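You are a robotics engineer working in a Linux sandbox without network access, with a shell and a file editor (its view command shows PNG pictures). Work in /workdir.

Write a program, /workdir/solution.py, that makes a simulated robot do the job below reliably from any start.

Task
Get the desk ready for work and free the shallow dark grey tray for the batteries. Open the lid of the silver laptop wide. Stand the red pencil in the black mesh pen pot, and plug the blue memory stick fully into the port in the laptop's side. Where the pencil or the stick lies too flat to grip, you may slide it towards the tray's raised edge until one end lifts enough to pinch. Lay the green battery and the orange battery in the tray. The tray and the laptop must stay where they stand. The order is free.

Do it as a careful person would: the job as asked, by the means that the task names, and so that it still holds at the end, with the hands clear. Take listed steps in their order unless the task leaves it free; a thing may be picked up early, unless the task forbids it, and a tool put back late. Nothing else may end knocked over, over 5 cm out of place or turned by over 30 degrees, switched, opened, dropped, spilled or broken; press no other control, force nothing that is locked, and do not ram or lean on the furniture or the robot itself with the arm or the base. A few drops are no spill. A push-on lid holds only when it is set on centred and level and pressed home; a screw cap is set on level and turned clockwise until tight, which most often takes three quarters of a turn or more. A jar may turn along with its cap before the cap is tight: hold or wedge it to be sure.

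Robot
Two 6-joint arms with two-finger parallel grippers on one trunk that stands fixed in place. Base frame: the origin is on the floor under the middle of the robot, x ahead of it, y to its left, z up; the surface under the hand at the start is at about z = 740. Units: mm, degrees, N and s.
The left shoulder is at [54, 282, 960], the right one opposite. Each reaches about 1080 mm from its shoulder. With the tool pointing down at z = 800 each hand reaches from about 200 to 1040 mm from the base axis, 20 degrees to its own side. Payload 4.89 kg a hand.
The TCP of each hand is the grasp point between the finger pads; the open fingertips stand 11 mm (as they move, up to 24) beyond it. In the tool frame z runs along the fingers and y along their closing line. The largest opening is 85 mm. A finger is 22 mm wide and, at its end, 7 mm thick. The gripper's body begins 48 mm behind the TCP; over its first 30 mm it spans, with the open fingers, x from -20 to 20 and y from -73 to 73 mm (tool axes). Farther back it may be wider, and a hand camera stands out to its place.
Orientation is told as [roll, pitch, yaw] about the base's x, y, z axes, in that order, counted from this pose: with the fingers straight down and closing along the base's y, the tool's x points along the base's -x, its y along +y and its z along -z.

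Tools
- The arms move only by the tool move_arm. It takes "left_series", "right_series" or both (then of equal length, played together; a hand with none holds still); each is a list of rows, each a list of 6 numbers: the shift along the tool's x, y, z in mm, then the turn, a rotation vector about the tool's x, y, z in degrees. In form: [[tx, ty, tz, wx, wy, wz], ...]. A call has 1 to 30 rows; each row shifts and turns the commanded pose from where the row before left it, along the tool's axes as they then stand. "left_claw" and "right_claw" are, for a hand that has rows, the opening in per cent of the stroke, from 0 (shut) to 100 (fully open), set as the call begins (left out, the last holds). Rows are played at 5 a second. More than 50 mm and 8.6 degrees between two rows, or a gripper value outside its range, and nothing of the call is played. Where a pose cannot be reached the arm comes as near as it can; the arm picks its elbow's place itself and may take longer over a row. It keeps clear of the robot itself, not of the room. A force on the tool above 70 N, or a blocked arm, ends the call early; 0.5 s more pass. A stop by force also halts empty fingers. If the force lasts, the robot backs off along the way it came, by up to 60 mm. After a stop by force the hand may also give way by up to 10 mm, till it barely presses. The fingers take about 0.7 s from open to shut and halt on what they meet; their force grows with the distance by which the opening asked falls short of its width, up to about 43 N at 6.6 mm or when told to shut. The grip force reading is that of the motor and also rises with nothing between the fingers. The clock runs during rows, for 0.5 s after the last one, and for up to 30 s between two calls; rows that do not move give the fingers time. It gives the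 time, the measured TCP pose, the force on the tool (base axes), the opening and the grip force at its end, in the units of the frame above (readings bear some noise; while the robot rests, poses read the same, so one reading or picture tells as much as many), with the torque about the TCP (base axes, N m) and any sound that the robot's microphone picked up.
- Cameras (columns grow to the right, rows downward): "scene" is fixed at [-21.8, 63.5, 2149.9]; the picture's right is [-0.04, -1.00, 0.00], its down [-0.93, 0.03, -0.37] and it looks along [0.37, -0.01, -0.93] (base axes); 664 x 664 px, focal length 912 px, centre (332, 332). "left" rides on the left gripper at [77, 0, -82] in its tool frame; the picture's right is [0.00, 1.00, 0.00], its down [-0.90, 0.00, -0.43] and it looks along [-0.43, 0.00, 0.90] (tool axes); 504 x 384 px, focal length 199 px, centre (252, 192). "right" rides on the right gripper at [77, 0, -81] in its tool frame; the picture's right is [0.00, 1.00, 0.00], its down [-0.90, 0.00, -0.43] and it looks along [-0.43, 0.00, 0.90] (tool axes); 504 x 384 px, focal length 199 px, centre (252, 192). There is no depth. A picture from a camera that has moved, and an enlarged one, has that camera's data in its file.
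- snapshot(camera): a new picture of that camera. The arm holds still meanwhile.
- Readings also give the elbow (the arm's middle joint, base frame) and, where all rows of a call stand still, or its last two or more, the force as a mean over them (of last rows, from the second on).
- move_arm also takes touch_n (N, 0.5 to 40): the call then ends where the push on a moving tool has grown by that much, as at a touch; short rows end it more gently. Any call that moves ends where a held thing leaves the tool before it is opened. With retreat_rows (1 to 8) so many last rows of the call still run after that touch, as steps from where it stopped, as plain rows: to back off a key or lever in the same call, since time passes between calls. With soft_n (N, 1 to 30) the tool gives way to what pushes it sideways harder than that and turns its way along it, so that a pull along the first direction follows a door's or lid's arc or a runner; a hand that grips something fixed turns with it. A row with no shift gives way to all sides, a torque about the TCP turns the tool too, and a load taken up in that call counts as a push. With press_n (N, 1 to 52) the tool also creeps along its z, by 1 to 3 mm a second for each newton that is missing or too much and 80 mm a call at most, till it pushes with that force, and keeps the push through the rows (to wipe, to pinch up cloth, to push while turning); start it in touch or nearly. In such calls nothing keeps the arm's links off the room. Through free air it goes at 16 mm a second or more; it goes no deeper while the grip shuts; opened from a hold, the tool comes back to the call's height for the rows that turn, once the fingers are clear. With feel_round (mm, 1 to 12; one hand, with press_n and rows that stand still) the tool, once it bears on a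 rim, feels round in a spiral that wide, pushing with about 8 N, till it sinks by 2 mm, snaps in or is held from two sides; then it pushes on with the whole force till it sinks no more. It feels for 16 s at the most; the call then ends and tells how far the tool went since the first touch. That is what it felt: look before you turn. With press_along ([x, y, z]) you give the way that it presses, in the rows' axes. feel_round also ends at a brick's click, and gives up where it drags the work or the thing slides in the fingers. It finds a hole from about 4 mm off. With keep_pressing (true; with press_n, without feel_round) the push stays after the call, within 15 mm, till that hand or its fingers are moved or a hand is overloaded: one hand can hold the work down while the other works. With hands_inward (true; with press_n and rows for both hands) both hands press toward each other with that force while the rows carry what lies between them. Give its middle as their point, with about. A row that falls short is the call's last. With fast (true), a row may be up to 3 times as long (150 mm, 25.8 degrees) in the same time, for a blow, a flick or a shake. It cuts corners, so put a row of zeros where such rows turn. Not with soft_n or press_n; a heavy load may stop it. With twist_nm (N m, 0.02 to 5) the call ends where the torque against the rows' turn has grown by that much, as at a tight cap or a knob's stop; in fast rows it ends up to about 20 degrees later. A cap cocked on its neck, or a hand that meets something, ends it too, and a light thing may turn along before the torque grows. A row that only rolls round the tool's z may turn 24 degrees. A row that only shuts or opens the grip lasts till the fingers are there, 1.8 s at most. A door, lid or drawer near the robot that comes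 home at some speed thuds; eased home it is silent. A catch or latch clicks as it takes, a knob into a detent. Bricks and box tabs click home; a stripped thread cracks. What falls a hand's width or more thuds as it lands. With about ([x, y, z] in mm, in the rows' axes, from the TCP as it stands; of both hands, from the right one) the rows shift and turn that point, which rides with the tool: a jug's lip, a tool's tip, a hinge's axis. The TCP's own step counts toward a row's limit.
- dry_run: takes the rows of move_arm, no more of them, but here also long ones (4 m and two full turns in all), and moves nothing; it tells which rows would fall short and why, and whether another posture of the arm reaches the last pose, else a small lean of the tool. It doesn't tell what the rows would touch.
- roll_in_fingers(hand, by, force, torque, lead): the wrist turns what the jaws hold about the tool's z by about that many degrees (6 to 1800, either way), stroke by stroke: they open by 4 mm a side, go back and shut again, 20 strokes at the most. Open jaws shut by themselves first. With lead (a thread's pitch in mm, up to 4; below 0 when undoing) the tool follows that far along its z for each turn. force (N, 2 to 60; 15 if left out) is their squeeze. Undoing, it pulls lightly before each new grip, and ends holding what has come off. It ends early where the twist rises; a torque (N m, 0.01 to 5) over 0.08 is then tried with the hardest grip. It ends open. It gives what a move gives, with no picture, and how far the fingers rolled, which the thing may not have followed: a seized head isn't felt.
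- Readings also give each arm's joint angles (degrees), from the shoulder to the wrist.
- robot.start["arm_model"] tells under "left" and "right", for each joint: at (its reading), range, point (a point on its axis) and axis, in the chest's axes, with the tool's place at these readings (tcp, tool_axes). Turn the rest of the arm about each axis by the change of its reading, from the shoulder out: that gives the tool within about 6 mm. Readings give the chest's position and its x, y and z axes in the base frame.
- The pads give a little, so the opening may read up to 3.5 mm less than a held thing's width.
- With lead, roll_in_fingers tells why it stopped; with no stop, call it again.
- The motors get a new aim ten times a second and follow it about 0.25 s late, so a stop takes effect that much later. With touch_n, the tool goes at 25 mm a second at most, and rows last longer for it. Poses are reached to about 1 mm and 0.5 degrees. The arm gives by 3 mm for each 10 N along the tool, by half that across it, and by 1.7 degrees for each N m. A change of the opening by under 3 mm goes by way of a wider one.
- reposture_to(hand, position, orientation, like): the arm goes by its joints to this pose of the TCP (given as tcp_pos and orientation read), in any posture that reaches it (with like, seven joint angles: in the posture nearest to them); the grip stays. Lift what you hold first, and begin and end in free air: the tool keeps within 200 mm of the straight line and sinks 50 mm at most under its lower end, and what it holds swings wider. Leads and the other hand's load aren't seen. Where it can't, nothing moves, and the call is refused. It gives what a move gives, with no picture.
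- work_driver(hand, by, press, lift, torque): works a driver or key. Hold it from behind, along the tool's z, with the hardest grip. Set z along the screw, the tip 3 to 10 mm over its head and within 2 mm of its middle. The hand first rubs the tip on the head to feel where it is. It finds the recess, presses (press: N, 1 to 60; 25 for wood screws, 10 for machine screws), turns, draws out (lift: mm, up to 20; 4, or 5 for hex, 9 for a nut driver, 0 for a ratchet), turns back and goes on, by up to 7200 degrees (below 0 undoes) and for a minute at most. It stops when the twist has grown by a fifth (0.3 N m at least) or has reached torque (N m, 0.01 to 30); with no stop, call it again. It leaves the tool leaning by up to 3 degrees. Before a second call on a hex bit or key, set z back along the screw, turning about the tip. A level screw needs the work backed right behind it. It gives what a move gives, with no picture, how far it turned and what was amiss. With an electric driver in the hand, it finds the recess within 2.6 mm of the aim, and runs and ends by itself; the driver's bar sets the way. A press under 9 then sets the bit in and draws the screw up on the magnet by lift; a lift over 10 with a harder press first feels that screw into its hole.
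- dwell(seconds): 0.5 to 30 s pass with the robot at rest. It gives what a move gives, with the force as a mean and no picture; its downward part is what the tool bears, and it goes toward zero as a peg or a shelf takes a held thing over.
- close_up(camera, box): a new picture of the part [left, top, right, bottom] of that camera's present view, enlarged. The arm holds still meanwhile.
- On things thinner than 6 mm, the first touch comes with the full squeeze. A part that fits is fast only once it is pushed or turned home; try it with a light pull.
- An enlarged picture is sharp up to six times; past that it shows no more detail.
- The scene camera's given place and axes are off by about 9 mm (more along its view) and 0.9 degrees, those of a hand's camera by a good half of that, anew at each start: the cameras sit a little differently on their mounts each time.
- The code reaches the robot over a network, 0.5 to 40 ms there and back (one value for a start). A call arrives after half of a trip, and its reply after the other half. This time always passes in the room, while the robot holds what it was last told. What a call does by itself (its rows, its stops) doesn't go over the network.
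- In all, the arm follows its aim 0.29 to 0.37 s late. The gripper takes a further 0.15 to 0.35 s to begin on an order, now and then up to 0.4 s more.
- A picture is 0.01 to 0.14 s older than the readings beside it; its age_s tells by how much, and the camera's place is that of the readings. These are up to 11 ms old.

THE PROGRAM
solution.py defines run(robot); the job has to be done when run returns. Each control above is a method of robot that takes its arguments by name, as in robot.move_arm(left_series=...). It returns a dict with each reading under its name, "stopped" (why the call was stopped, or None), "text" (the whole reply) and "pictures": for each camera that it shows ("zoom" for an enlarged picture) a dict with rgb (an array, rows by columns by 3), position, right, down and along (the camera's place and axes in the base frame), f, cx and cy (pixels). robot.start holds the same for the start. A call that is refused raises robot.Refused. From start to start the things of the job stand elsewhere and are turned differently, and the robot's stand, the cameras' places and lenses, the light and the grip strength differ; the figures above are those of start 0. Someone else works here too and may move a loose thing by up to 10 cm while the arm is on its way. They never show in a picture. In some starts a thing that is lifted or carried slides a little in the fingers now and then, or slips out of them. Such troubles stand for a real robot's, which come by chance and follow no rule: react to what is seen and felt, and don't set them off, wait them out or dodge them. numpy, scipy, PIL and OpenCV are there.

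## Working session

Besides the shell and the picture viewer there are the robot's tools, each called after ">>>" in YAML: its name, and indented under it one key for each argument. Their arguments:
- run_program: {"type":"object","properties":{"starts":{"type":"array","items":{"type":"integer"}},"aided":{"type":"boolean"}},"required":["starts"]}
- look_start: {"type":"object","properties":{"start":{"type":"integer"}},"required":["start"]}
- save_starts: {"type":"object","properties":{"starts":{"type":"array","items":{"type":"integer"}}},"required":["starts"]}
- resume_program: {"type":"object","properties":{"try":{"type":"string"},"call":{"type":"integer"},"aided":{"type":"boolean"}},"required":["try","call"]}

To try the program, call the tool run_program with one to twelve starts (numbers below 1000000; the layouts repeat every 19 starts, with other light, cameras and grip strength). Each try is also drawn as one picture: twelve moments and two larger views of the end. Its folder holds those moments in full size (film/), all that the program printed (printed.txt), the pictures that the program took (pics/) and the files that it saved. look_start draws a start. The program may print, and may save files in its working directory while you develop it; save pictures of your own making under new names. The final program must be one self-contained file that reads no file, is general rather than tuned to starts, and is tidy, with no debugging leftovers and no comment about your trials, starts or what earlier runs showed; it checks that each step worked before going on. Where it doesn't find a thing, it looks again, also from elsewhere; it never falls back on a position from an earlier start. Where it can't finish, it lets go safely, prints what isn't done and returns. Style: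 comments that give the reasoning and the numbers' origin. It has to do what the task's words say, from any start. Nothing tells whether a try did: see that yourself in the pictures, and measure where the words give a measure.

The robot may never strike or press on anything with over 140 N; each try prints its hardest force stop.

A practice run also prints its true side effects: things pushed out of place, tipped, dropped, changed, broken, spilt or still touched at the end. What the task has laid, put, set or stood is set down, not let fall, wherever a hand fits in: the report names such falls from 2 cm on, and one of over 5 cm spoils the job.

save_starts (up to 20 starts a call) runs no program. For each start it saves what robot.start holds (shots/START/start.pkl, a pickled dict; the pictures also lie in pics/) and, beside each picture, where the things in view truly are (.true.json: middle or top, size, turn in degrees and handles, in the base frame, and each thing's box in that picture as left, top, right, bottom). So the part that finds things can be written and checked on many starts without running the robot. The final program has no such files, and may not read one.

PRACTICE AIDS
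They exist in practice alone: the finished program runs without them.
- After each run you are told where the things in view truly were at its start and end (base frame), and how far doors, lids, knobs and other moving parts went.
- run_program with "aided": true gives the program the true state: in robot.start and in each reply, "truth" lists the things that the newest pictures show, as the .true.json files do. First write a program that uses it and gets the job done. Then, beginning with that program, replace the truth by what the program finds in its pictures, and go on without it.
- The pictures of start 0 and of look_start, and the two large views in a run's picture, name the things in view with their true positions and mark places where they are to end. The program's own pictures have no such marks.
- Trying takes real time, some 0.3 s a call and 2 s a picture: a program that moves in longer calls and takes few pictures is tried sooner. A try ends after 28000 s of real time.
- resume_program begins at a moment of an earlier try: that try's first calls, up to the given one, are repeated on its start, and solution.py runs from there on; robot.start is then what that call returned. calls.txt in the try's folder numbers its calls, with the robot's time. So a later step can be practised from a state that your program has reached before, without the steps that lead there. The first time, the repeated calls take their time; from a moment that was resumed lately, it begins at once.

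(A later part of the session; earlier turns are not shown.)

```bash
cd /workdir/dev && cat p1_core.py p5_scene.py
```

```text
"""Ready the desk: open the laptop, plug in the stick, lay the batteries in the
tray and stand the pencil in the pot.

Everything is found with the two hand cameras, which first calibrate
themselves on the tray. Grips and set-downs are chosen by testing a
model of the hand against what was seen. Each job is a loop of look, act and
look again, so a thing that was moved or has slipped is simply fetched anew.
Units: mm, degrees, N; base frame unless said otherwise.
"""
from collections import namedtuple
from copy import copy

import cv2
import numpy as np
from scipy.ndimage import median_filter
from scipy.optimize import least_squares
from scipy.spatial import KDTree
from scipy.spatial.transform import Rotation

DESK = 740.0                      # from the robot's description
UP = np.array([0.0, 0.0, 1.0])


class Trouble(Exception):
    """A step did not work; its text says what was seen or felt."""


class NoRoom(Trouble):
    """The fingers fit on no side of a thing."""


# ---------------------------------------------------------------- geometry

Pose = namedtuple("Pose", "p R")  # R's columns are the tool's x, y and z


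def unit(v):
    return np.asarray(v, float) / np.linalg.norm(v)


def heading(angle):
    """The level unit vector at this angle from the base's x."""
    a = np.radians(angle)
    return np.array([np.cos(a), np.sin(a), 0.0])


def bearing(v):
    return float(np.degrees(np.arctan2(v[1], v[0])))


def turn(axis, angle):
    return Rotation.from_rotvec(unit(axis) * np.radians(angle)).as_matrix()


def axes(roll=0.0, pitch=0.0, yaw=0.0):
    """Tool axes for an orientation as the robot reads it."""
    euler = Rotation.from_euler("xyz", [roll, pitch, yaw], degrees=True)
    return euler.as_matrix() @ np.diag([-1.0, 1.0, -1.0])


def pointing(z, x):
    """Tool axes with the fingers along z and the camera on the side of x."""
    z = unit(z)
    x = unit(x - z * (x @ z))
    return np.column_stack([x, np.cross(z, x), z])


def shifted(pose, by):
    return Pose(pose.p + by, pose.R)


def at_height(pose, z):
    return Pose(np.array([pose.p[0], pose.p[1], z]), pose.R)


def tip_reach(opening):
    """How far the fingertips stand beyond the TCP.

    Each finger swings on a 57 mm link, which gives the described 11 mm when
    open and 24 mm when nearly shut.
    """
    return np.sqrt(57.0 ** 2 - (opening / 2 - 6.0) ** 2) - 33.0


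# --------------------------------------------------------------------- arms

# Link sizes, read off robot.start["arm_model"].
UPPER_ARM, FOREARM, WRIST_OUT, WRIST_ON, WRIST_TO_TCP = 425.0, 392.0, 134.0, 100.0, 242.0
STROKE = 85.0
CAMERA_AT = np.array([77.0, 0.0, -81.7])   # tool frame, as described

Posture = namedtuple("Posture", "roll margin joints")


class Arm:
    """One arm: absolute poses in, rows of move_arm out; and its camera."""

    def __init__(self, robot, side):
        self.robot, self.side = robot, side
        sign = 1.0 if side == "left" else -1.0
        self.base = np.array([60.0, 420.0 * sign, 960.0])
        self.offset = -WRIST_OUT * sign          # the wrist lies inward of the arm
        self.mount = np.zeros(6)                 # camera error, see mount_error()
        self.holds, self.held = None, None       # a Kind, and its pose in the tool frame
        self.read(robot.start)
        self.aim = self.pose                     # the commanded pose, as far as known

    def read(self, reply):
        self.text = reply["text"]
        self.stopped = reply["stopped"]
        self.pose = Pose(np.array(reply[self.side + "_tcp_pos"], float),
                         axes(*reply[self.side + "_orientation"]))
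        self.opening = reply[self.side + "_grip_width"]
        self.force = np.array(reply[self.side + "_wrist_force"], float)

    def wrist(self, p, z):
        """The wrist's middle, the arm plane's normal and the last but one joint's axis."""
        middle = p - WRIST_TO_TCP * z
        out = middle - self.base
        slant = np.arcsin(np.clip(self.offset / np.hypot(out[0], out[1]), -1, 1))
        normal = heading(bearing(out) - np.degrees(slant) + 90)
        return middle, normal, unit(np.cross(z, normal))

    def posture(self, pose):
        """The last joint's angle, the room left to any limit, and the joints' places.

        The margin counts 1 for ample room and falls below 0 where the arm
        would be folded, stretched, at the last joint's stop (175 degrees) or
        near the straight wrist, where it swings wildly.
        """
        x, _, z = pose.R.T
        middle, normal, axis = self.wrist(pose.p, z)
        roll = np.degrees(np.arctan2(np.cross(axis, -x) @ z, axis @ -x))
        bend = middle - WRIST_ON * axis
        forearm_end = bend - self.offset * normal
        line = forearm_end - self.base
        span = np.linalg.norm(line)
        along = (UPPER_ARM ** 2 - FOREARM ** 2 + span ** 2) / (2 * span)
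        rise = np.sqrt(max(UPPER_ARM ** 2 - along ** 2, 0.0))
        elbow = self.base + (line * along + np.cross(line, normal) * rise) / span
        ahead = line @ np.cross(normal, UP)
        margin = min((168 - abs(roll)) / 25, (ahead - 130) / 80, (795 - span) / 50,
                     (0.9 - abs(z @ normal)) / 0.2, 1.0)
        return Posture(roll, margin, np.array([middle, bend, forearm_end, elbow]))

    def swing(self, start, end):
        """Poses along a straight line on which the last joint turns evenly.

        The shortest turn between two orientations may lead through that
        joint's stop; this way never does.
        """
        rolls = self.posture(start).roll, self.posture(end).roll
        tilt = np.degrees(np.arccos(np.clip(start.R[:, 2] @ end.R[:, 2], -1, 1)))
        count = int(max(np.linalg.norm(end.p - start.p) / 45,
                        np.hypot(rolls[1] - rolls[0], tilt) / 7.5)) + 1
        poses = []
        for t in np.arange(1, count) / count:
            p = start.p + t * (end.p - start.p)
            z = unit(start.R[:, 2] + t * (end.R[:, 2] - start.R[:, 2]))
            back = turn(z, rolls[0] + t * (rolls[1] - rolls[0])) @ self.wrist(p, z)[2]
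            poses.append(Pose(p, pointing(z, -back)))
        return poses + [end]

    def rows(self, poses, step=48.0):
        """Rows that lead through the poses, each with the pose it ends at."""
        (p, R), rows = self.aim, []
        for goal in poses:
            spin = Rotation.from_matrix(R.T @ goal.R).as_rotvec()
            count = int(max(np.linalg.norm(goal.p - p) / step,
                            np.degrees(np.linalg.norm(spin)) / 8.4)) + 1
            shift, spin = (goal.p - p) / count, spin / count
            for _ in range(count):
                row = [float(v) for v in (*(R.T @ shift), *np.degrees(spin))]
                p, R = p + shift, R @ Rotation.from_rotvec(spin).as_matrix()
                rows.append((row, Pose(p, R)))
        return rows

    def move(self, poses, opening=None, step=48.0, rest=1, touch=None, press=None):
        """Go through the poses; False if the robot ended the move early.

        The arm lags by a third of a second, so rows at rest let it arrive
        before the reading, or the next picture, is taken.
        """
        rows = self.rows(poses, step)
        last = rows[-1][1] if rows else self.aim
        rows += [([0.0] * 6, last)] * (0 if touch else rest)
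        options = {name: value for name, value in (("touch_n", touch), ("press_n", press)) if value}
        if opening is not None:
            options[self.side + "_claw"] = float(np.clip(100 * opening / STROKE, 0, 100))
        for first in range(0, len(rows), 30):
            part = rows[first:first + 30]
            self.read(self.robot.move_arm(
                **{self.side + "_series": [row for row, _ in part]}, **options))
            short = "out of reach" in self.text
            self.aim = self.pose if short or self.stopped or press else part[-1][1]
            if short:
                raise Trouble(f"the {self.side} arm could not reach a pose")
            if self.stopped:
                return False
        return True

    def go(self, *poses, **options):
        """A move through free air, which nothing should stop."""
        if not self.move(poses, **options):
            raise Trouble(f"the {self.side} arm was stopped: {self.stopped}")

    def settle(self, pose):
        """Poses are reached to 1 mm only, by chance; try till the readings are near enough."""
        for within in np.arange(0.5, 1.15, 0.1):
            self.go(pose, rest=2)
            if np.abs(self.pose.p - pose.p).max() <= within:
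                break
            self.aim = self.pose

    def grip(self, opening):
        """Set the fingers and wait for them: up to 0.75 s to begin, 0.7 s to go."""
        self.move([], opening=opening, rest=5)

    def view(self, picture):
        """The camera's place is tied to the TCP reading, which is what moves are aimed by."""
        return View(picture, self.pose.p + self.pose.R @ CAMERA_AT, self.mount)

    def look(self, point=None, zoom=1.0):
        """A picture, enlarged about a point if one is given."""
        if point is None:
            return self.view(self.robot.snapshot(camera=self.side)["pictures"][self.side])
        seen = (self.pose.R.T @ (point - self.pose.p) - CAMERA_AT) @ CAMERA_AXES
        seen = (seen - self.mount[:3]) @ Rotation.from_rotvec(self.mount[3:], True).as_matrix()
        half = HALF_PICTURE / zoom
        middle = np.clip(HALF_PICTURE + FOCAL * seen[:2] / seen[2], half, 2 * HALF_PICTURE - half)
        return self.view(self.close_up(*(middle - half), *(middle + half)))

    def close_up(self, *box):
        box = [float(v) for v in np.clip(box, 0, np.tile(2 * HALF_PICTURE, 2))]
        return self.robot.close_up(camera=self.side, box=box)["pictures"]["zoom"]

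    def panorama(self):
        """The part of the view that the fingers leave free, at twice the detail."""
        halves = [self.close_up(left, 24, left + 252, 216) for left in (0, 252)]
        return self.view(dict(halves[0], rgb=np.hstack([half["rgb"] for half in halves])))


# ----------------------------------------------------------------- pictures

# The hand cameras, as described: picture axes in the tool frame, lens, size.
CAMERA_AXES = np.array([[0.0, 1.0, 0.0], [-0.9026, 0.0, -0.4305], [-0.4305, 0.0, 0.9026]]).T
FOCAL, HALF_PICTURE = 199.1, np.array([252.0, 192.0])


class View:
    """A picture and where it was taken from."""

    def __init__(self, picture, position, mount):
        self.rgb = np.asarray(picture["rgb"], np.float32)
        self.focal = picture["f"]
        self.centre = np.array([picture["cx"], picture["cy"]]) - 0.5
        self.given = Pose(np.asarray(position, float),
                          np.column_stack([picture[k] for k in ("right", "down", "along")]))
        self.correct(mount)

    def correct(self, mount):
        """Shift (mm) and turn (degrees) the camera in its own axes."""
        self.p = self.given.p + self.given.R @ mount[:3]
        self.R = self.given.R @ Rotation.from_rotvec(mount[3:], True).as_matrix()
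        return self

    def pixels(self, points):
        seen = (points - self.p) @ self.R
        return self.centre + self.focal * seen[..., :2] / np.maximum(seen[..., 2:], 1.0)

    def on_level(self, pixels, z):
        """Where the rays through these pixels meet the level z."""
        rays = ((pixels - self.centre) / self.focal) @ self.R[:, :2].T + self.R[:, 2]
        return self.p + rays * (z - self.p[2]) / rays[..., 2:]

    def shows(self, points, beside_fingers=False):
        """Which points are in the picture and not behind the open fingers or the palm."""
        pixels = self.pixels(points)
        inside = ((pixels > 0) & (pixels < np.array(self.rgb.shape[1::-1]) - 1)).all(-1)
        if beside_fingers:
            return inside
        across, down = np.moveaxis((pixels - self.centre) / self.focal, -1, 0)
        return inside & ((down < 0.12) | ((np.abs(across) < 0.27) & (down < 0.6)))

    def sample(self, image, points):
        """The image's values at the points (any shape of array)."""
        pixels = self.pixels(points).astype(np.float32)
        grid = pixels.reshape(-1, *pixels.shape[-2:])
        values = cv2.remap(image, grid[..., 0], grid[..., 1], cv2.INTER_LINEAR,
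                           borderMode=cv2.BORDER_REPLICATE)
        return values.reshape(pixels.shape[:-1] + image.shape[2:])


def around(centre, reach, step):
    """Ticks along x and along y; reach is one number, or one for each."""
    return [np.arange(middle - half, middle + half + step / 2, step)
            for middle, half in zip(centre, np.broadcast_to(reach, 2))]


def level_grid(centre, half, step, z):
    """A rectangle of points at the level z; columns run along x, rows along y."""
    x, y = np.meshgrid(*around(centre, half, step))
    return np.stack([x, y, np.full_like(x, z)], -1)


def blur(image, sigma):
    return cv2.GaussianBlur(image, (0, 0), sigma)


def warmth(logs):
    """A colour measure in which shade and grain cancel: wood has 0.7, grey things 0 to 0.3."""
    return (logs[..., 0] + logs[..., 1]) / 2 - logs[..., 2]


def mount_error(sightings):
    """The camera's shift and turn that make all views agree on one mark.

    sightings: pairs of a view and the mark's place as that view shows it. A
    mark is found to 0.5 mm; the described errors serve as priors.
    """
    pixels = [view.pixels(mark) for view, mark in sightings]

    def misfit(errors):
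        seen = np.array([copy(view).correct(errors).on_level(pixel, mark[2])
                         for (view, mark), pixel in zip(sightings, pixels)])
        return np.append((seen - seen.mean(0)) / 0.5, errors / [4, 4, 10, 0.5, 0.5, 0.5])

    return least_squares(misfit, np.zeros(6), loss="soft_l1").x


# ------------------------------------------------------------ keeping clear

def compose(a, b):
    """The pose b, which is given in the frame a, in the frame that a is given in."""
    return Pose(a.p + a.R @ b.p, a.R @ b.R)


def inverse(pose):
    return Pose(-pose.R.T @ pose.p, pose.R.T)


def backed(pose, distance):
    """The tool's pose drawn back along the fingers."""
    return shifted(pose, -distance * pose.R[:, 2])


def hand_balls(opening):
    """Balls (x, y, z, radius) in the tool frame that cover the hand.

    The pads are exact, to fit between things; the rest has 4 mm to spare.
    """
    tip, gap = tip_reach(opening), opening / 2
    pad = lattice(np.linspace(-11, 11, 5), [gap, gap + 7], tip - np.array([0, 6, 13]), [0])
    linkage = np.array([[11, gap + 7, tip - 18, 2], [13, gap + 32, tip - 46, 4],
                        [20, 68, -62, 4], [20, 68, -88, 4], [20, 10, -48, 4]])
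    edge = np.vstack([np.linspace(a, b, 5) for a, b in zip(linkage, linkage[1:])])
    half = np.vstack([pad, edge, edge * [0, 1, 1, 1], edge * [-1, 1, 1, 1]])
    body = [[0, 0, z, 45] for z in (-112, -145, -180)]
    camera = [[83, 0, -95, 33], [50, 0, -112, 28]]
    return np.vstack([half, half * [1, -1, 1, 1], body, camera])


def bar_balls(kind, pose):
    """Balls along a bar's axis; the stick's reach as far as its plug."""
    radius = kind.width / 2
    ends = np.array([-1, 1]) * (kind.length / 2 - radius) + [0, PLUG * (kind is STICK)]
    axis = pose.p + np.linspace(*ends, int(kind.length / 6))[:, None] * pose.R[:, 0]
    return np.column_stack([axis, np.full(len(axis), radius)])


def box(frame, middle, size):
    """A function that gives the distance of points from a box in that frame."""
    def distance(points):
        out = np.abs((points - frame.p) @ frame.R - middle) - np.array(size) / 2
        return np.linalg.norm(np.maximum(out, 0), axis=-1) + np.minimum(out.max(-1), 0)
    return distance


class Scene:
    """Where things were last seen, and how near the hand would come to them."""

    def __init__(self):
        self.tray = self.foot = self.pot = self.laptop = None
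        self.origin = None         # where the tray was first seen; the desk is told from there
        self.lids = [0.0]          # the angles that the lid may stand at; one, once it is seen
        self.bars = {}             # Kind: Pose, for those that lie somewhere
        self.clutter = None        # a KDTree of what lies near the port
        self.pencil_stands = False

    def ground(self, point):
        """The level that a thing at this place lies on."""
        for frame, size, top in ((self.tray, TRAY, TRAY_FLOOR), (self.laptop, LAPTOP, LAPTOP[2])):
            if (np.abs((point - frame.p) @ frame.R)[:2] < size[:2] / 2).all():
                return DESK + top
        return DESK

    def on_laptop(self, point):
        return self.ground(point) > DESK + TRAY_FLOOR

    def on_desk(self, point, margin):
        """The bare desk reaches from 120 mm before the origin to 200 mm behind it."""
        return margin - 120 < ((point - self.origin.p) @ self.foot.R)[0] < 200 - margin

    def lies_in_tray(self, kind):
        """Whether both ends are inside the walls, give or take the 2 mm that pictures err by."""
        if kind not in self.bars:
            return False
        bar = compose(inverse(self.tray), self.bars[kind])
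        reach = np.abs(bar.p[:2]) + kind.length / 2 * np.abs(bar.R[:2, 0])
        return bool((reach < TRAY[:2] / 2 - TRAY_WALL + 2).all())

    def pot_distance(self, points):
        """A pencil that stands in the pot makes it 70 mm higher and 35 mm wider all round."""
        out = points - self.pot.p
        across = np.hypot(out[..., 0], out[..., 1]) - POT_RADIUS - 35 * self.pencil_stands
        above = out[..., 2] - POT_HEIGHT - 70 * self.pencil_stands
        return (np.hypot(np.maximum(across, 0), np.maximum(above, 0))
                + np.minimum(np.maximum(across, above), 0))

    def monitor_distance(self, points):
        """The screen, 940 mm wide, hangs 105 mm above the desk. Its middle is 88 mm
        behind the foot's edge and its ends curve forward by 58 mm."""
        x, y, z = np.moveaxis((points - self.foot.p) @ self.foot.R, -1, 0)
        return np.max([88 - 58 * (y / 470) ** 2 - x, 105 - z, np.abs(y) - 480], 0)

    def clutter_distance(self, points):
        """It is taken as 10 mm high, and 1.5 mm wider than it looks."""
        return np.hypot(self.clutter.query(points[..., :2])[0],
                        np.maximum(points[..., 2] - DESK - 10, 0)) - 1.5

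    def solids(self, without=()):
        """Distance functions of all that is in the way; what a thing lies on is left out."""
        solids = [box(self.origin, [0, -700, 35], [900, 440, 70])]   # mouse and other gear
        for axis in (0, 1):
            size = np.where(np.arange(3) == axis, TRAY_WALL, TRAY)
            out = (TRAY - size) / 2
            solids += [box(self.tray, side * out + UP * TRAY[2] / 2, size) for side in (-1, 1)]
        solids += [box(pose, [0, 0, 0], [kind.length, kind.width, kind.height])
                   for kind, pose in self.bars.items() if kind not in without]
        if self.foot is not None:
            solids += [self.monitor_distance, box(self.foot, [110, 0, 3], [220, FOOT_WIDTH, 6])]
        if self.pot is not None:
            solids.append(self.pot_distance)
        if self.clutter is not None:
            solids.append(self.clutter_distance)
        if self.laptop is not None:
            for angle in self.lids:
                hinge = compose(self.laptop, Pose(HINGE, turn([0, 1, 0], angle)))
                solids.append(box(hinge, [-LID_LENGTH / 2, 0, 2], [LID_LENGTH, LAPTOP[1], 10]))
            if "laptop" not in without:
                solids.append(box(self.laptop, UP * LAPTOP[2] / 2, LAPTOP))
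        return solids

    def clearance(self, arm, poses, balls, without=()):
        """The least gap between the arm at these poses and anything else."""
        points, radii = [], np.concatenate([balls[:, 3], np.full(6, 60.0)])
        for pose in poses:
            joints = arm.posture(pose).joints
            forearm = np.linspace(joints[2], joints[3], 4)
            points.append(np.vstack([pose.p + balls[:, :3] @ pose.R.T, joints[:2], forearm]))
        points = np.array(points)
        bulky = radii > 20
        gaps = [(solid(points) - radii).min() for solid in self.solids(without)]
        return min(*gaps, (points[:, bulky, 2] - radii[bulky] - DESK).min())


def rating(scene, arm, poses, balls, enough, without=()):
    """The clearance along the poses, less a toll where the arm nears its limits."""
    margin = min(arm.posture(pose).margin for pose in poses)
    if margin < 0:
        return -50.0 + margin
    return min(scene.clearance(arm, poses, balls, without), enough) - 6 * max(0.6 - margin, 0)


def route(scene, arm, goal, balls, without=()):
    """Poses that lead up, across and down to the goal, as low as is safe.

    Low is better because a thing may slip. Where the straight way across is
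    barred, it bends to the desk's front, clear of the lid and the monitor, or
    outward, where the arm is less folded.
    """
    start = arm.aim
    enough = min(20.0, scene.clearance(arm, [start, goal], balls, without))
    needed = min(rating(scene, arm, [start, goal], balls, enough, without), enough - 2) - 1
    tried = []
    for level in DESK + np.array([60, 100, 160, 240, 340, 440]):
        up, down = (at_height(pose, max(level, pose.p[2])) for pose in (start, goal))
        across = arm.swing(up, down)
        middle = across[len(across) // 2]
        bends = [shifted(middle, [scene.origin.p[0] + x - middle.p[0], 0, 0])
                 for x in (-40, 60, 140)]
        for way in [across] + [arm.swing(up, bend) + arm.swing(bend, down) for bend in bends]:
            poses = arm.swing(start, up) + way + arm.swing(down, goal)
            tried.append((rating(scene, arm, poses, balls, enough, without), poses))
            if tried[-1][0] >= needed:
                return poses
    best, poses = max(tried, key=lambda one: one[0])
    if best < min(needed, 0):
        raise Trouble(f"no free way for the {arm.side} arm")
    return poses


# ---------------------------------------------------- grips and set-downs

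HOVER = 130.0     # from here the camera has a whole thing in view above the fingertips
ENTRY = 125.0     # drawn out this far, the pencil's end is 20 mm above the pot
RELEASE, RETREAT = 30.0, 50.0     # the opening that frees the standing pencil, and the way back

# pose: the tool's, with the pads just off the ground; width: the thing's between the pads.
Grip = namedtuple("Grip", "pose width opening")


def grip_at(kind, bar, along, spin, tilt, spare):
    """A grip at a place along the bar, with the camera turned from its metal
    end by spin, and the hand tilted about the line on which it closes."""
    width = kind.length if spin % 180 else kind.width
    level = pointing(-UP, bar.R @ heading(spin))
    R = turn(level[:, 1], tilt) @ level
    # Tilted pads meet the thing near their lower corner, which is kept 1 mm up.
    rise = R[2, 0]
    tips = (bar.p + along * bar.R[:, 0] + 12 * rise * level[:, 0]
            + UP * (1.0 - kind.height / 2 + 11 * abs(rise)))
    return Grip(Pose(tips - tip_reach(width) * R[:, 2], R), width, width + 2 * spare)


def grip_choices(kind):
    """Ways to grip, as (along, spin, tilt, spare), each with how much it is disliked."""
    tilts = (0, -15, 15, -30, 30)
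    if kind is STICK:
        # Behind the middle, so the plug can go in; with the camera behind, to see the port.
        # Any other grip serves only to lay the stick where there is more room.
        return [((-6, spin, tilt, spare),
                 abs(tilt) / 10 + (6 - spare) / 2 + 6 * (spin == 0 or tilt != 0))
                for spin in (180, 0) for tilt in tilts for spare in (6, 4)]
    if kind is PENCIL:
        # Near one end and not pointing at it, for the hand to stay above the pot.
        # Any other grip serves only to lay the pencil where there is more room.
        def awkward(along, spin, tilt):
            return abs(along) < 40 or along * tilt * (-1 if spin else 1) > 0
        return [((along, spin, tilt, spare), abs(abs(along) - 54) / 15 + abs(tilt) / 8
                 + (7 - spare) / 2 + 5 * awkward(along, spin, tilt))
                for along in (0, -22, 22, -44, 44, -54, 54, -64, 64, -72, 72)
                for spin in (0, 180) for tilt in tilts for spare in (7, 4)]
    by_sides = [((along, spin, tilt, spare), abs(along) / 8 + abs(tilt) / 12 + (8 - spare) / 2)
                for along in (0, -9, 9, -18, 18) for spin in (0, 180)
                for tilt in tilts for spare in (8, 5)]
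    by_ends = [((0, spin, tilt, 7), 3.5 + abs(tilt) / 8) for spin in (90, 270) for tilt in tilts]
    return by_sides + by_ends


def best_of(options, rate):
    """The option that rates best once its dislike is taken off; rate(option) <= 0."""
    best, value, rated = None, -np.inf, -np.inf
    for option, dislike in sorted(options, key=lambda one: one[1]):
        if -dislike <= value:
            break
        this = rate(option)
        if this - dislike > value:
            best, value, rated = option, this - dislike, this
    return best, rated


def choose_grip(scene, arm, kind):
    """The most comfortable grip that leaves room round the hand on the way down."""
    bar, enough = scene.bars[kind], 8.0
    without = [kind] + ["laptop"] * scene.on_laptop(bar.p)
    options = [(grip_at(kind, bar, *way), dislike) for way, dislike in grip_choices(kind)]
    # Of equal grips, the one that needs the least turning from where the hand is.
    options = [(grip, dislike + (3 - np.trace(arm.aim.R.T @ grip.pose.R)) / 8)
               for grip, dislike in options]

    def rate(grip):
        poses = [backed(grip.pose, distance) for distance in (0, 12, 30, 60, 95, HOVER)]
        return 2 * (rating(scene, arm, poses, hand_balls(grip.opening), enough, without) - enough)

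    grip, rated = best_of(options, rate)
    if rated / 2 + enough < 0:
        raise NoRoom(f"no room to grip the {kind.name}")
    return grip


def choose_bed(scene, arm, kind, held, opening, beds, enough):
    """Of the beds, given as (bar's pose, dislike), the tool's pose for the best one."""
    balls = np.vstack([hand_balls(opening), bar_balls(kind, held)])
    options = [(compose(bed, inverse(held)), dislike) for bed, dislike in beds]
    options = [(pose, dislike + (3 - np.trace(arm.aim.R.T @ pose.R)) / 8)
               for pose, dislike in options]

    def rate(pose):
        poses = [backed(pose, distance) for distance in (0, 15, 40, 80)]
        return 2 * (rating(scene, arm, poses, balls, enough) - enough)

    pose, rated = best_of(options, rate)
    if rated / 2 + enough < 0:
        raise Trouble(f"no room to lay the {kind.name} down")
    return pose


def tray_beds(scene, kind):
    """Places in the tray; those off its middle are liked, to leave room for one more."""
    level = TRAY_FLOOR + kind.height / 2
    return [(compose(scene.tray, Pose(np.array([x, y, level]), turn(UP, yaw))),
             (56 - abs(x) - abs(y)) / 12)
            for x, y, yaw in lattice(*around((0, 0), (16, 40), 8), [0, 90, 180, 270])]


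def desk_beds(scene, kind, near):
    """Places on the bare desk; the nearer the better."""
    beds = []
    for x, y, yaw in lattice(*around(near, 120, 30), np.arange(0, 360, 45)):
        point = np.array([x, y, DESK + kind.height / 2])
        if scene.on_desk(point, kind.length / 2 + 20) and scene.ground(point) == DESK:
            beds.append((Pose(point, turn(UP, yaw)), np.linalg.norm(point - near) / 30))
    return beds


def choose_slide(scene):
    """The shift that brings the hemmed-in stick to where it has most room, past nothing."""
    balls, solids = bar_balls(STICK, scene.bars[STICK]), scene.solids([STICK])

    def room(shift):
        way = balls[:, :3] + np.linspace(0, 1, 8)[:, None, None] * shift
        gaps = np.min([solid(way) for solid in solids], (0, 2)) - STICK.width / 2
        free = gaps.min() > min(gaps[0], 0) - 1 and scene.on_desk(way[-1, 0], 40)
        return gaps[-1] if free else -np.inf

    shift = max((length * heading(angle) for length in (15, 25, 35)
                 for angle in range(0, 360, 15)), key=room)
    if room(shift) < 5:
        raise Trouble("the stick can be neither gripped nor slid free")
    return shift


def choose_stand(scene, arm, held):
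    """The tool's pose with the pencil on the pot's floor, and the way out along the pencil.

    The longer end goes down. Leaning the pencil away from the hand keeps the
    wrist high; floor and rim are then passed equally far from the middle.
    """
    enough = 12.0
    top_end = -np.copysign(1, held.p @ held.R[:, 0])        # +1: the metal end is uppermost
    options = []
    for azimuth, lean in lattice(np.arange(-180, 180, 10), [15, 20, 25]):
        away, slope = heading(azimuth), np.radians(lean)
        out = np.cos(slope) * UP + np.sin(slope) * away
        foot = scene.pot.p + POT_FLOOR * UP - away * np.tan(slope) * (POT_HEIGHT - POT_FLOOR) / 2
        pencil = Pose(foot + out * PENCIL.length / 2, pointing(np.cos(slope) * -away
                      + np.sin(slope) * UP, top_end * out))
        pose = compose(pencil, inverse(held))
        options.append(((pose, out), abs(lean - 20) / 3 + abs(azimuth - 20) / 90))

    def rate(option):
        pose, out = option
        poses = [shifted(pose, out * distance) for distance in (0, 40, 80, ENTRY)]
        poses.append(backed(pose, RETREAT))
        return rating(scene, arm, poses, hand_balls(RELEASE), enough) - enough

    option, rated = best_of(options, rate)
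    if rated + enough < 4:
        raise Trouble("held like this, the pencil does not reach the pot's floor")
    return option
```

```bash
cd /workdir/dev && cat p6_work.py
```

```text
# ----------------------------------------------------------------- the work

SURE, LIKELY = 0.55, 0.3     # scores: things in plain view reach 0.55 to 0.9, look-alikes 0.35
LID_AIM, LID_WIDE = 113.5, 108.0     # a few degrees more and the lid would reach the monitor
TOUCH = 3.0                  # N; ten times the force reading's noise
FAINT = 0.45                 # the slot's contrast: 1.3 to 2 when free, 0.7 half hid, 0.2 covered
SHUT = 3.0                   # mm; empty fingers read less, the thinnest thing 4 or more
CARRY = 25.0                 # mm a row with a thing in hand: if it slips, it doesn't roll far

# Places to look from, as (x, y from the tray; height; yaw). The first of each
# arm takes in its whole side of the desk; the rest see round what may be in the way.
VANTAGES = {
    "right": [(20, -70, 1220, 0), (70, -260, 1060, 0), (70, 60, 1060, 0),
              (90, -130, 1040, 90), (-20, -130, 1040, -90)],
    "left": [(10, 350, 1220, 0), (20, 540, 1060, 0), (-20, 200, 1060, 0)],
}
# To calibrate, likewise: far and near, and at both ends of a base line, tell
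# the camera's shift from its turn. Fingertips at 890 clear all that is on the desk.
CALIBRATION = [(0, -100, 1160, 0), (20, 130, 900, 0), (20, -130, 900, 0), (-100, 10, 900, 90),
               (100, 10, 900, 90), (100, -10, 900, -90), (-100, -10, 900, -90)]


class Work:
    """The five jobs, and the looking, fetching and laying down that they share."""

    def __init__(self, robot):
        self.left, self.right = Arm(robot, "left"), Arm(robot, "right")
        self.scene = Scene()
        self.troubles = (Trouble, robot.Refused)
        self.plugged = False
        self.watched = None        # the pot's place as the left hand last saw it
        self.jobs = {
            "open the laptop's lid": (self.open_lid, lambda: min(self.scene.lids) >= LID_WIDE),
            "plug in the memory stick": (self.plug_in, lambda: self.plugged),
            "lay the green battery in the tray":
                (lambda: self.lay_in_tray(GREEN), lambda: self.scene.lies_in_tray(GREEN)),
            "lay the orange battery in the tray":
                (lambda: self.lay_in_tray(ORANGE), lambda: self.scene.lies_in_tray(ORANGE)),
            "stand the pencil in the pot": (self.stand_pencil, lambda: self.scene.pencil_stands),
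        }

    def undone(self):
        return [name for name, (_, done) in self.jobs.items() if not done()]

    # ------------------------------------------------------------- moving

    def travel(self, arm, goal, opening=None, without=()):
        balls = hand_balls(arm.opening if opening is None else max(opening, arm.opening))
        if arm.holds:
            balls = np.vstack([balls, bar_balls(arm.holds, arm.held)])
        if self.scene.foot is None:      # nothing is known yet, and all poses are high up
            poses = arm.swing(arm.aim, goal)
        else:
            poses = route(self.scene, arm, goal, balls, without)
        arm.go(*poses, opening=opening, step=CARRY if arm.holds else 48.0, rest=2)

    def park(self, arm):
        """High up before its own shoulder, an arm is out of the other's way and can watch it."""
        rest = Pose(np.array([400.0, 1.1 * arm.base[1], 1230.0]),
                    axes(roll=np.copysign(40, -arm.base[1])))
        if np.linalg.norm(arm.aim.p - rest.p) > 5:
            self.travel(arm, rest, opening=STROKE)

    def take_turn(self, arm):
        self.park(self.left if arm is self.right else self.right)

    def look_from(self, arm, place):
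        x, y, z, yaw = place
        self.travel(arm, at_height(Pose(self.scene.origin.p + [x, y, 0], axes(yaw=yaw)), z), STROKE)

    def feel(self, arm, pose, way, before, beyond):
        """Creep along the way through the pose; how far past it something was touched."""
        arm.go(shifted(pose, -before * way))
        if arm.move([shifted(pose, beyond * way)], step=1.2, touch=TOUCH):
            return None
        self.check_hold(arm)
        return float((arm.pose.p - pose.p) @ way)

    # ------------------------------------------------------------ looking

    def get_bearings(self):
        """Find the tray, calibrate both cameras on it, then find what stays put."""
        scene = self.scene
        self.park(self.left)
        for y in (-190.0, -400.0, 50.0):
            self.travel(self.right, Pose(np.array([450.0, y, 1200.0]), axes()))
            scene.tray, score = fit_tray(self.right.panorama(), (450, y), (250, 350))
            if score >= SURE:
                break
        else:
            raise Trouble("the tray was not found")
        scene.origin = scene.tray
        for arm in (self.left, self.right):
            self.calibrate(arm)
            if arm is self.left:
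                self.find_laptop()
        for place in VANTAGES["right"]:
            self.look_from(self.right, place)
            view = self.right.panorama()
            self.note_tray(view, 24)
            foot, score = fit_foot(view, scene.tray.p + [250, 0, 0], 140)
            if score >= LIKELY:
                scene.foot, scene.origin = foot, scene.tray
                return
        raise Trouble("the monitor's foot was not found")

    def calibrate(self, arm):
        """The outline fits well only once the scale is right, so it is done in rounds."""
        self.take_turn(arm)
        centre, views = self.scene.tray.p, []
        for place in CALIBRATION:
            self.look_from(arm, place)
            views.append(arm.look(centre, zoom=2.0))
        for least in (0.3, 0.5, 0.7):
            fits = [(view, *fit_tray(view.correct(arm.mount), centre, 12)) for view in views]
            sightings = [(view, tray.p + UP * TRAY[2]) for view, tray, score in fits
                         if score >= least]
            if len(sightings) < 5:
                raise Trouble(f"the {arm.side} camera could not make out the tray")
            arm.mount = mount_error(sightings)

    def find_laptop(self):
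        """The laptop with its lid low, anywhere before the left arm."""
        for place in VANTAGES["left"]:
            self.look_from(self.left, place)
            guesses = lattice(*around(self.left.pose.p, 144, 24), np.arange(-30, 31, 7.5),
                              [16, 26, 36])
            laptop, lid, score = fit_laptop(self.left.panorama(), guesses, lid_faces_up=True)
            if score >= 0.45:
                self.scene.laptop, self.scene.lids = laptop, [lid]
                return
        raise Trouble("the laptop was not found")

    def note_lid(self):
        """The lid's angle, whatever it has become; its edge moves most as seen from above it."""
        scene, arm, fits = self.scene, self.left, []
        self.take_turn(arm)
        known = [*around(scene.laptop.p, 8, 8), [bearing(scene.laptop.R[:, 0])]]
        for place in ([100, 0, 510], [70, -120, 480], [0, 0, 480]):
            self.travel(arm, compose(scene.laptop, Pose(np.array(place), axes())), STROKE)
            view = arm.look()
            fits += [fit_laptop(view, lattice(*known, np.arange(14, 45, 3)), lid_faces_up=True),
                     fit_laptop(view, lattice(*known, np.arange(45, 125, 3)), lid_faces_up=False)]
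            laptop, lid, score = max(fits, key=lambda fit: fit[2])
            if score >= 0.45:
                break
        if score < 0.38:
            raise Trouble("the laptop's lid could not be made out")
        scene.lids = [lid]
        if np.linalg.norm(laptop.p - scene.laptop.p) > 8:     # the first fit is the finer one
            scene.laptop = laptop

    def note_tray(self, view, reach):
        tray, score = fit_tray(view, self.scene.tray.p, reach)
        if score >= 0.7:
            self.scene.tray = tray

    def note_pot(self, view, centre, reach):
        pot, score = fit_pot(view, centre, reach)
        if score >= SURE:
            self.scene.pot = pot
        return score >= SURE

    def locate(self, view, kind, centre, reach, like=None):
        """A bar's pose and score; where it lies on something, it is that much nearer."""
        level = DESK + kind.height / 2
        frame = Pose(np.array([*centre[:2], level]), np.eye(3) if like is None else like.R)
        bar, score = fit_bar(view, kind, frame, reach, any_way=like is None)
        level += self.scene.ground(bar.p) - DESK
        return Pose(view.on_level(view.pixels(bar.p), level), bar.R), score

    def survey(self, *wanted):
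        """Note where everything is; look from elsewhere till the wanted things are seen."""
        scene, scores = self.scene, {}
        away = [STICK] * self.plugged + [PENCIL] * scene.pencil_stands
        loose = [kind for kind in BARS if kind not in away]
        for kind in wanted:
            scene.bars.pop(kind, None)
        pot_seen = False
        for arm in (self.right, self.left):
            for place in VANTAGES[arm.side]:
                self.take_turn(arm)
                self.look_from(arm, place)
                view = self.hide_lid(arm.panorama())
                self.note_tray(view, 108)
                centre = np.array([scene.origin.p[0] + 50, arm.pose.p[1]])
                pot_seen = pot_seen or self.note_pot(view, centre, (240, 360))
                for kind in loose:
                    if scores.get(kind, 0) < SURE:
                        bar, score = self.locate(view, kind, centre, (200, 330))
                        if score > scores.get(kind, LIKELY if kind in wanted else 0.45):
                            scene.bars[kind], scores[kind] = bar, score
                if pot_seen and all(scores.get(kind, 0) >= SURE for kind in wanted):
                    return
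        for kind in wanted:
            if kind not in scene.bars:
                raise Trouble(f"the {kind.name} was not found")

    def hide_lid(self, view):
        """What the laptop's screen shows must not be taken for a thing."""
        laptop = self.scene.laptop
        known = np.array([[*laptop.p[:2], bearing(laptop.R[:, 0]), max(self.scene.lids)]])
        corners = on_lid(rectangle(LAPTOP), known, 0.0)[0]
        if ((corners - view.p) @ view.R[:, 2] > 30).all():
            cv2.fillConvexPoly(view.rgb, view.pixels(corners).astype(np.int32), (90, 90, 90))
        return view

    def look_closely(self, arm, kind):
        """Measure a bar and its neighbours from just above it."""
        scene = self.scene
        below = arm.pose.p + (HOVER + 20) * arm.pose.R[:, 2]
        view = self.hide_lid(arm.look(below, zoom=2.2))
        self.note_tray(view, 24)
        for other, known in list(scene.bars.items()):
            # Only a survey shows both of the pencil's ends.
            bar, score = self.locate(view, other, below, 110, known if other is PENCIL else None)
            if other is kind and score < 0.4:
                raise Trouble(f"the {kind.name} is no longer where it was seen")
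            if other is kind or score >= SURE:
                scene.bars[other] = bar
        known = scene.bars[kind]
        bar, score = self.locate(view, kind, known.p, 10, known)
        if score >= 0.4:
            scene.bars[kind] = bar
        if kind is STICK and compose(inverse(scene.laptop), bar).p[1] > LAPTOP[1] / 2:
            points = clutter(view, scene.laptop, scene.bars[kind])
            scene.clutter = KDTree(points) if len(points) else None

    def note_held(self, arm, view=None):
        """Follow a slide along the pads by the picture; gives the bar's pose as seen."""
        expected = compose(arm.pose, arm.held)
        view = view or arm.look(expected.p, zoom=1.0 if arm.holds is PENCIL else 3.0)
        seen, score = fit_bar(view, arm.holds, expected, 30)
        if score < LIKELY:
            return None
        slide = unit(np.cross(arm.pose.R[:, 1], expected.R[:, 2]))
        slide *= slide @ (seen.p - expected.p)
        arm.held = shifted(arm.held, arm.pose.R.T @ slide)
        return seen

    # ------------------------------------------------ fetching and laying

    def check_hold(self, arm):
        if arm.holds and arm.opening < SHUT:
            kind, arm.holds = arm.holds, None
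            raise Trouble(f"the {kind.name} slipped out of the fingers")

    def pick(self, arm, kind, first=(0, 0, 0)):
        """Take a bar that a survey has found, shift it first if need be, and lift it by 25 mm."""
        scene = self.scene
        self.take_turn(arm)
        grip = choose_grip(scene, arm, kind)
        for _ in range(3):
            self.travel(arm, backed(grip.pose, HOVER), grip.opening)
            self.look_closely(arm, kind)
            grip, before = choose_grip(scene, arm, kind), grip
            if (np.linalg.norm(grip.pose.p - before.pose.p) < 15
                    and np.trace(before.pose.R.T @ grip.pose.R) > 2.9):
                break
        else:
            self.travel(arm, backed(grip.pose, HOVER), grip.opening)
        arm.go(backed(grip.pose, HOVER), backed(grip.pose, 30), opening=grip.opening, rest=2)

        # A last look, since it may have been moved while the hand came down.
        bar, way = scene.bars[kind], grip.pose.R[:, 2]
        tips = grip.pose.p + 20 * way
        view = arm.look(tips, zoom=1.5 if kind is PENCIL else 3.0)
        seen, score = self.locate(view, kind, bar.p, 20, bar)
        off = (tips - seen.p) @ seen.R
        if score < 0.25 or abs(off[1]) > 4 or np.linalg.norm(seen.p - bar.p) > 15:
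            raise Trouble(f"the {kind.name} is no longer where it was seen")

        # Open fingers are shorter than shut ones, so they touch the ground farther on.
        # On the laptop they keep off it, since a touch might press a key.
        spare = 1.0 / -way[2] + tip_reach(grip.width) - tip_reach(grip.opening)
        if scene.on_laptop(bar.p):
            depth = -1.0
        else:
            depth = self.feel(arm, backed(grip.pose, -spare), way, before=9, beyond=5)
        if depth is not None and depth < -4.5:
            raise Trouble(f"a finger came down on something beside the {kind.name}")
        pose = backed(grip.pose, -(depth or 0.0))
        arm.settle(pose)
        arm.grip(0)
        if not grip.width - 4.5 < arm.opening < grip.width + 2.5:
            width = arm.opening
            arm.grip(grip.opening)
            raise Trouble(f"the fingers shut to {width:.0f} mm on the {kind.name}")
        held = compose(inverse(grip.pose), scene.bars.pop(kind))
        held.p[1] = 0.0                  # the fingers have centred it
        arm.holds, arm.held = kind, shifted(held, [0, 0, (pose.p - arm.pose.p) @ way])
        if np.any(first):
            arm.go(shifted(pose, first), step=1.5)
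        arm.go(backed(arm.aim, 25), step=10)
        self.check_hold(arm)

    def lay(self, arm, beds, room):
        """Lower the held bar onto the best of the beds till it touches, and let go."""
        scene, kind = self.scene, arm.holds
        opening = arm.opening + 10
        pose = choose_bed(scene, arm, kind, arm.held, opening, beds, room)
        self.travel(arm, backed(pose, 25))
        bed = compose(pose, arm.held)
        self.note_held(arm)              # it may have slid on the way
        pose = compose(bed, inverse(arm.held))
        arm.go(backed(pose, 25))
        if self.feel(arm, pose, pose.R[:, 2], before=14, beyond=9) is None:
            raise Trouble(f"the {kind.name} touched nothing where it should lie")
        arm.holds = None
        scene.bars[kind] = bed
        arm.grip(opening)
        arm.go(backed(arm.aim, 50))

    def recover(self, arm):
        """After trouble: draw back, and lay what is held on the desk."""
        if arm.opening < SHUT:
            arm.holds = None
        if arm.aim.p[2] < DESK + 60:
            arm.go(shifted(arm.aim, UP * 40))
        if arm.holds:
            near = arm.pose.p if arm.holds is not STICK else self.scene.origin.p + [0, 120, 0]
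            self.lay(arm, desk_beds(self.scene, arm.holds, np.array([*near[:2], DESK])), 45.0)

    def let_go(self, arm):
        """The last resort: straight down till the thing bears on something, and open."""
        if arm.holds:
            arm.move([at_height(arm.aim, DESK)], step=5, touch=TOUCH)
            arm.holds = None
            arm.grip(arm.opening + 15)
            arm.go(shifted(arm.aim, UP * 60))

    # ----------------------------------------------------------- the jobs

    def open_lid(self):
        if len(self.scene.lids) == 1:
            self.push_lid()
        self.note_lid()
        if self.scene.lids[0] < LID_WIDE:
            raise Trouble(f"the lid stands at {self.scene.lids[0]:.0f} degrees")

    def push_lid(self):
        """Shut fingers reach under the lid's edge and push it along its arc.

        They point 35 degrees down and 35 to the left, with the camera below,
        so that the hand stays clear of the lid from the first to the last.
        They push near its middle, lest the laptop turn.
        """
        scene, arm = self.scene, self.right
        self.take_turn(arm)
        R = pointing(turn(UP, 35) @ turn([0, 1, 0], 35) @ heading(0), -UP)

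        def under(radius, angle, y=-50.0):
            tips = HINGE + turn([0, 1, 0], angle) @ [-radius, y, 0.0]
            return compose(scene.laptop, Pose(tips - tip_reach(0) * R[:, 2], R))

        entry = max(scene.lids[0] - 11, 8.0)     # 43 mm below the lid, for the knuckles to pass
        # Low and from the right, since higher up the wrist would meet the left arm.
        way_in = under(265, entry, y=-190.0), under(265, entry)
        self.travel(arm, way_in[0], opening=0)
        arm.go(way_in[1])
        if not arm.move([under(226, entry)], touch=5.0):
            arm.go(*reversed(way_in))
            return
        # The hinge takes 5 to 7 N; more than 12 means that the lid has met something.
        arm.move([under(226, angle) for angle in np.linspace(entry, LID_AIM, 20)], touch=12.0)
        tips = compose(inverse(scene.laptop), backed(arm.pose, -tip_reach(0))).p - HINGE
        scene.lids.append(np.degrees(np.arctan2(tips[2], -tips[0])))      # if it came along
        arm.go(shifted(arm.aim, -60 * scene.laptop.R[:, 0]))

    def lay_in_tray(self, kind):
        self.survey(kind)
        if not self.scene.lies_in_tray(kind):
            self.pick(self.right, kind)
            self.lay(self.right, tray_beds(self.scene, kind), 7.0)
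            self.survey(kind)

    def plug_in(self):
        """Carry the stick to the port; lay it down there and grip anew if it sits badly."""
        scene, arm = self.scene, self.left
        self.survey(STICK)
        port = compose(scene.laptop, Pose(PORT, turn(UP, -90)))     # its x points into the port
        # Bare desk before the port; behind it lie the laptop's lead and other things.
        beds = [(compose(port, Pose(np.array([-out, -60, STICK.height / 2 - PORT[2]]), np.eye(3))),
                 out / 20) for out in (50, 60)]
        for _ in range(4):
            # Should it sit in the port after all, a straight lift would raise the laptop.
            at_port = np.linalg.norm(scene.bars[STICK].p - port.p) < STICK.length / 2 + 6
            try:
                self.pick(arm, STICK, first=-6 * at_port * port.R[:, 0])
            except NoRoom:
                self.slide_free(arm)
                continue
            upright = arm.held.R[0, 0] < -0.99           # level, with the camera behind
            snapped_at = self.push_home(arm, port) if upright else None
            if snapped_at is None:
                self.lay(arm, beds, 7.0)
            elif self.leave_in_port(arm, snapped_at):
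                self.plugged = True
                return
        raise Trouble("the stick did not snap into the port")

    def slide_free(self, arm):
        """Lay the shut fingertips on the stick and draw it out; they hold better than the desk."""
        scene = self.scene
        stick = scene.bars[STICK]
        if scene.on_laptop(stick.p):
            raise Trouble("the stick lies hemmed in on the laptop, which must not be pressed")
        tips = shifted(stick, UP * (STICK.height / 2 + tip_reach(0)))
        pose = max((Pose(tips.p, pointing(-UP, stick.R @ heading(spin))) for spin in (180, 0)),
                   key=lambda one: rating(scene, arm, [one], hand_balls(0), 3.0, [STICK]))
        self.travel(arm, backed(pose, HOVER), opening=0)
        self.look_closely(arm, STICK)
        shift = choose_slide(scene)
        pose = shifted(pose, scene.bars[STICK].p - stick.p)
        arm.go(backed(pose, 30))
        if self.feel(arm, pose, -UP, before=9, beyond=4) is None:
            raise Trouble("the fingertips missed the stick")
        arm.go(shifted(arm.aim, shift), step=3, press=5.0)
        arm.go(backed(arm.aim, 30))
        scene.bars[STICK] = shifted(scene.bars[STICK], shift)

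    def push_home(self, arm, port):
        """Line the held stick up and push; gives the port's pose as seen, once it snaps in."""
        way, across = port.R[:, 0], port.R[:, 1]

        def short_of_home(by, above):
            stick = shifted(port, above * UP - (STICK.length / 2 + by) * way)
            return compose(stick, inverse(arm.held))

        # From 20 mm out the port is in view; 7 mm up, the fingers pass over what lies behind.
        self.travel(arm, short_of_home(20, 7))
        for higher in (0.0, 1.0, -1.0):
            for _ in range(2):
                arm.settle(short_of_home(20, 7))
                view = arm.look(port.p - 34 * way + 5 * UP, zoom=4.0)
                before = arm.held
                stick = self.note_held(arm, view)
                slot, contrast = fit_port(view, port)
                if stick is None or contrast < 2 * FAINT:
                    return None
                # Stick and slot are in one picture, so the camera's error cancels.
                bias = (stick.p - compose(arm.pose, arm.held).p) @ across
                port, change = Pose(slot - bias * across, port.R), slot - bias * across - port.p
                print("   port", np.round(change @ port.R, 1), "bias", round(bias, 1), "slid",
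                      np.round(arm.held.p - before.p, 1), "c", round(contrast, 2))
                if abs(change @ across) < 2:
                    break
            # It may have slid down the pads, so its height is felt on the desk.
            # By half its thickness, and a push would only lever it out of them.
            on_desk = short_of_home(10, STICK.height / 2 - PORT[2])
            depth = self.feel(arm, on_desk, -UP, before=9.5, beyond=3) or 0.0
            arm.held = shifted(arm.held, [0, 0, -depth])
            if depth < -STICK.height / 2:
                print("   sank", depth)
                return None
            arm.settle(short_of_home(10, higher))
            arm.move([short_of_home(-8, higher)], step=0.8, touch=7.0)
            self.check_hold(arm)
            print("   push", higher, "sank", depth,
                  np.round((arm.pose.p - short_of_home(0, higher).p) @ port.R, 1))
            if "snap" in arm.text:
                return port
            arm.go(shifted(arm.aim, -10 * way), step=3)
            arm.go(shifted(arm.aim, 7 * UP))
        return None

    def leave_in_port(self, arm, port):
        """Let go of the stick; whether it stays, as shown by its covering the slot."""
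        way = port.R[:, 0]
        # The port gives it up to a pull of 4 N, so the hand leans on it while it opens.
        for _ in range(4):
            if arm.force @ way < -2.5:
                break
            arm.go(shifted(arm.aim, 0.5 * way), rest=3)
            print("   lean", np.round(arm.force @ port.R, 1))
        arm.holds = None
        arm.grip(arm.opening + 9)
        arm.go(backed(arm.aim, 45), step=15, rest=2)
        home = shifted(port, -way * STICK.length / 2)
        view = arm.look(home.p, zoom=4.0)
        seen, score = fit_bar(view, STICK, home, 15)
        print("   gap", round((home.p - seen.p) @ way, 1), round(score, 2), fit_port(view, port)[1])
        if score < LIKELY:
            raise Trouble("the stick is not at the port")
        if np.linalg.norm(seen.p - home.p) < 3.5 and fit_port(view, port)[1] < FAINT:
            return True
        self.scene.bars[STICK] = at_height(seen, DESK + STICK.height / 2)
        return False

    def stand_pencil(self):
        scene, arm = self.scene, self.right
        self.survey(PENCIL)
        if scene.pot is None:
            raise Trouble("the pot was not found")
        self.take_turn(arm)
        self.watched = None
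        self.pot_moved()
        self.pick(arm, PENCIL)
        try:
            self.lower_pencil(arm)
        except Trouble as trouble:
            if arm.opening >= SHUT:
                raise
            print(f"Seeing where the pencil went: {trouble}.")     # it may be in the pot
        arm.holds = None
        arm.grip(RELEASE)
        arm.go(backed(arm.aim, RETREAT))
        arm.go(shifted(arm.aim, 60 * UP))
        scene.pencil_stands = True               # assumed, to steer clear of it, till seen
        self.note_pencil()

    def lower_pencil(self, arm):
        """Slide the pencil into the pot along its own length till it bears on the floor."""
        self.note_held(arm)
        for _ in range(4):
            pose, out = choose_stand(self.scene, arm, arm.held)
            entry = shifted(pose, ENTRY * out)
            self.travel(arm, entry)
            if self.pot_moved():
                continue
            free = arm.move([shifted(pose, 25 * out)], step=5, touch=TOUCH)
            self.check_hold(arm)
            depth = self.feel(arm, pose, -out, before=25, beyond=16) if free else None
            print("   depth", depth)
            if not self.pot_moved() and depth is not None:
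                return
            arm.go(entry, step=CARRY)
        raise Trouble("the pencil did not reach the pot's floor")

    def pot_moved(self):
        """The parked left hand watches the pot, which the right one cannot see past itself.

        From so far off, only a change of 15 mm or more is sure; the pot's width allows for less.
        """
        scene, before = self.scene, self.watched
        view = self.left.look(scene.pot.p + UP * POT_HEIGHT / 2, zoom=3.0)
        pot, score = fit_pot(view, scene.pot.p, 110)
        if score < 0.42:
            return False
        if before is None:
            self.watched = pot.p
        elif np.linalg.norm(pot.p - before) >= 15:
            self.watched, scene.pot = pot.p, shifted(scene.pot, pot.p - before)
            return True
        return False

    def note_pencil(self):
        """Whether the pencil stands in the pot, as seen from at least two sides."""
        scene, arm, views = self.scene, self.right, []
        for place in VANTAGES["right"]:
            self.look_from(arm, place)
            views.append(arm.look(scene.pot.p + POT_HEIGHT * UP, zoom=2.0))
            self.note_pot(views[-1], scene.pot.p, 110)
            if len(views) > 1 and pencil_in_pot(views, scene.pot) > 0.6:
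                return
        scene.pencil_stands = False
        raise Trouble("the pencil is not in the pot")

    def review(self):
        """A last look at what might have been disturbed since it was put in place."""
        self.survey(*(kind for kind in (GREEN, ORANGE) if self.scene.lies_in_tray(kind)))
        if self.scene.pencil_stands:
            self.note_pencil()

    def attempt(self, name, step):
        """Whether the step went through; after trouble, the hands are made free again."""
        try:
            step()
            return True
        except self.troubles as trouble:
            print(f"Trying to {name}: {trouble}.")
        for arm in (self.left, self.right):
            for remedy in (self.recover, self.recover, self.let_go):
                try:
                    remedy(arm)
                    break
                except self.troubles as trouble:
                    print(f"Trying to free the {arm.side} hand: {trouble}.")
        return False


def run(robot):
    work = Work(robot)
    if any(work.attempt("get my bearings", work.get_bearings) for _ in range(2)):
        # A job that has failed twice waits for the others, which may be in its way.
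        failures = dict.fromkeys(work.jobs, 0)
        while todo := [name for name in work.undone() if failures[name] < 6]:
            name = min(todo, key=lambda name: failures[name] // 2)
            work.attempt(name, work.jobs[name][0])
            failures[name] += 1
            if not work.undone():
                work.attempt("review the work", work.review)
    for arm in (work.left, work.right):
        work.attempt("draw back", lambda: work.park(arm))
    print("Not done: " + "; ".join(work.undone()) + "." if work.undone() else "All done.")
```

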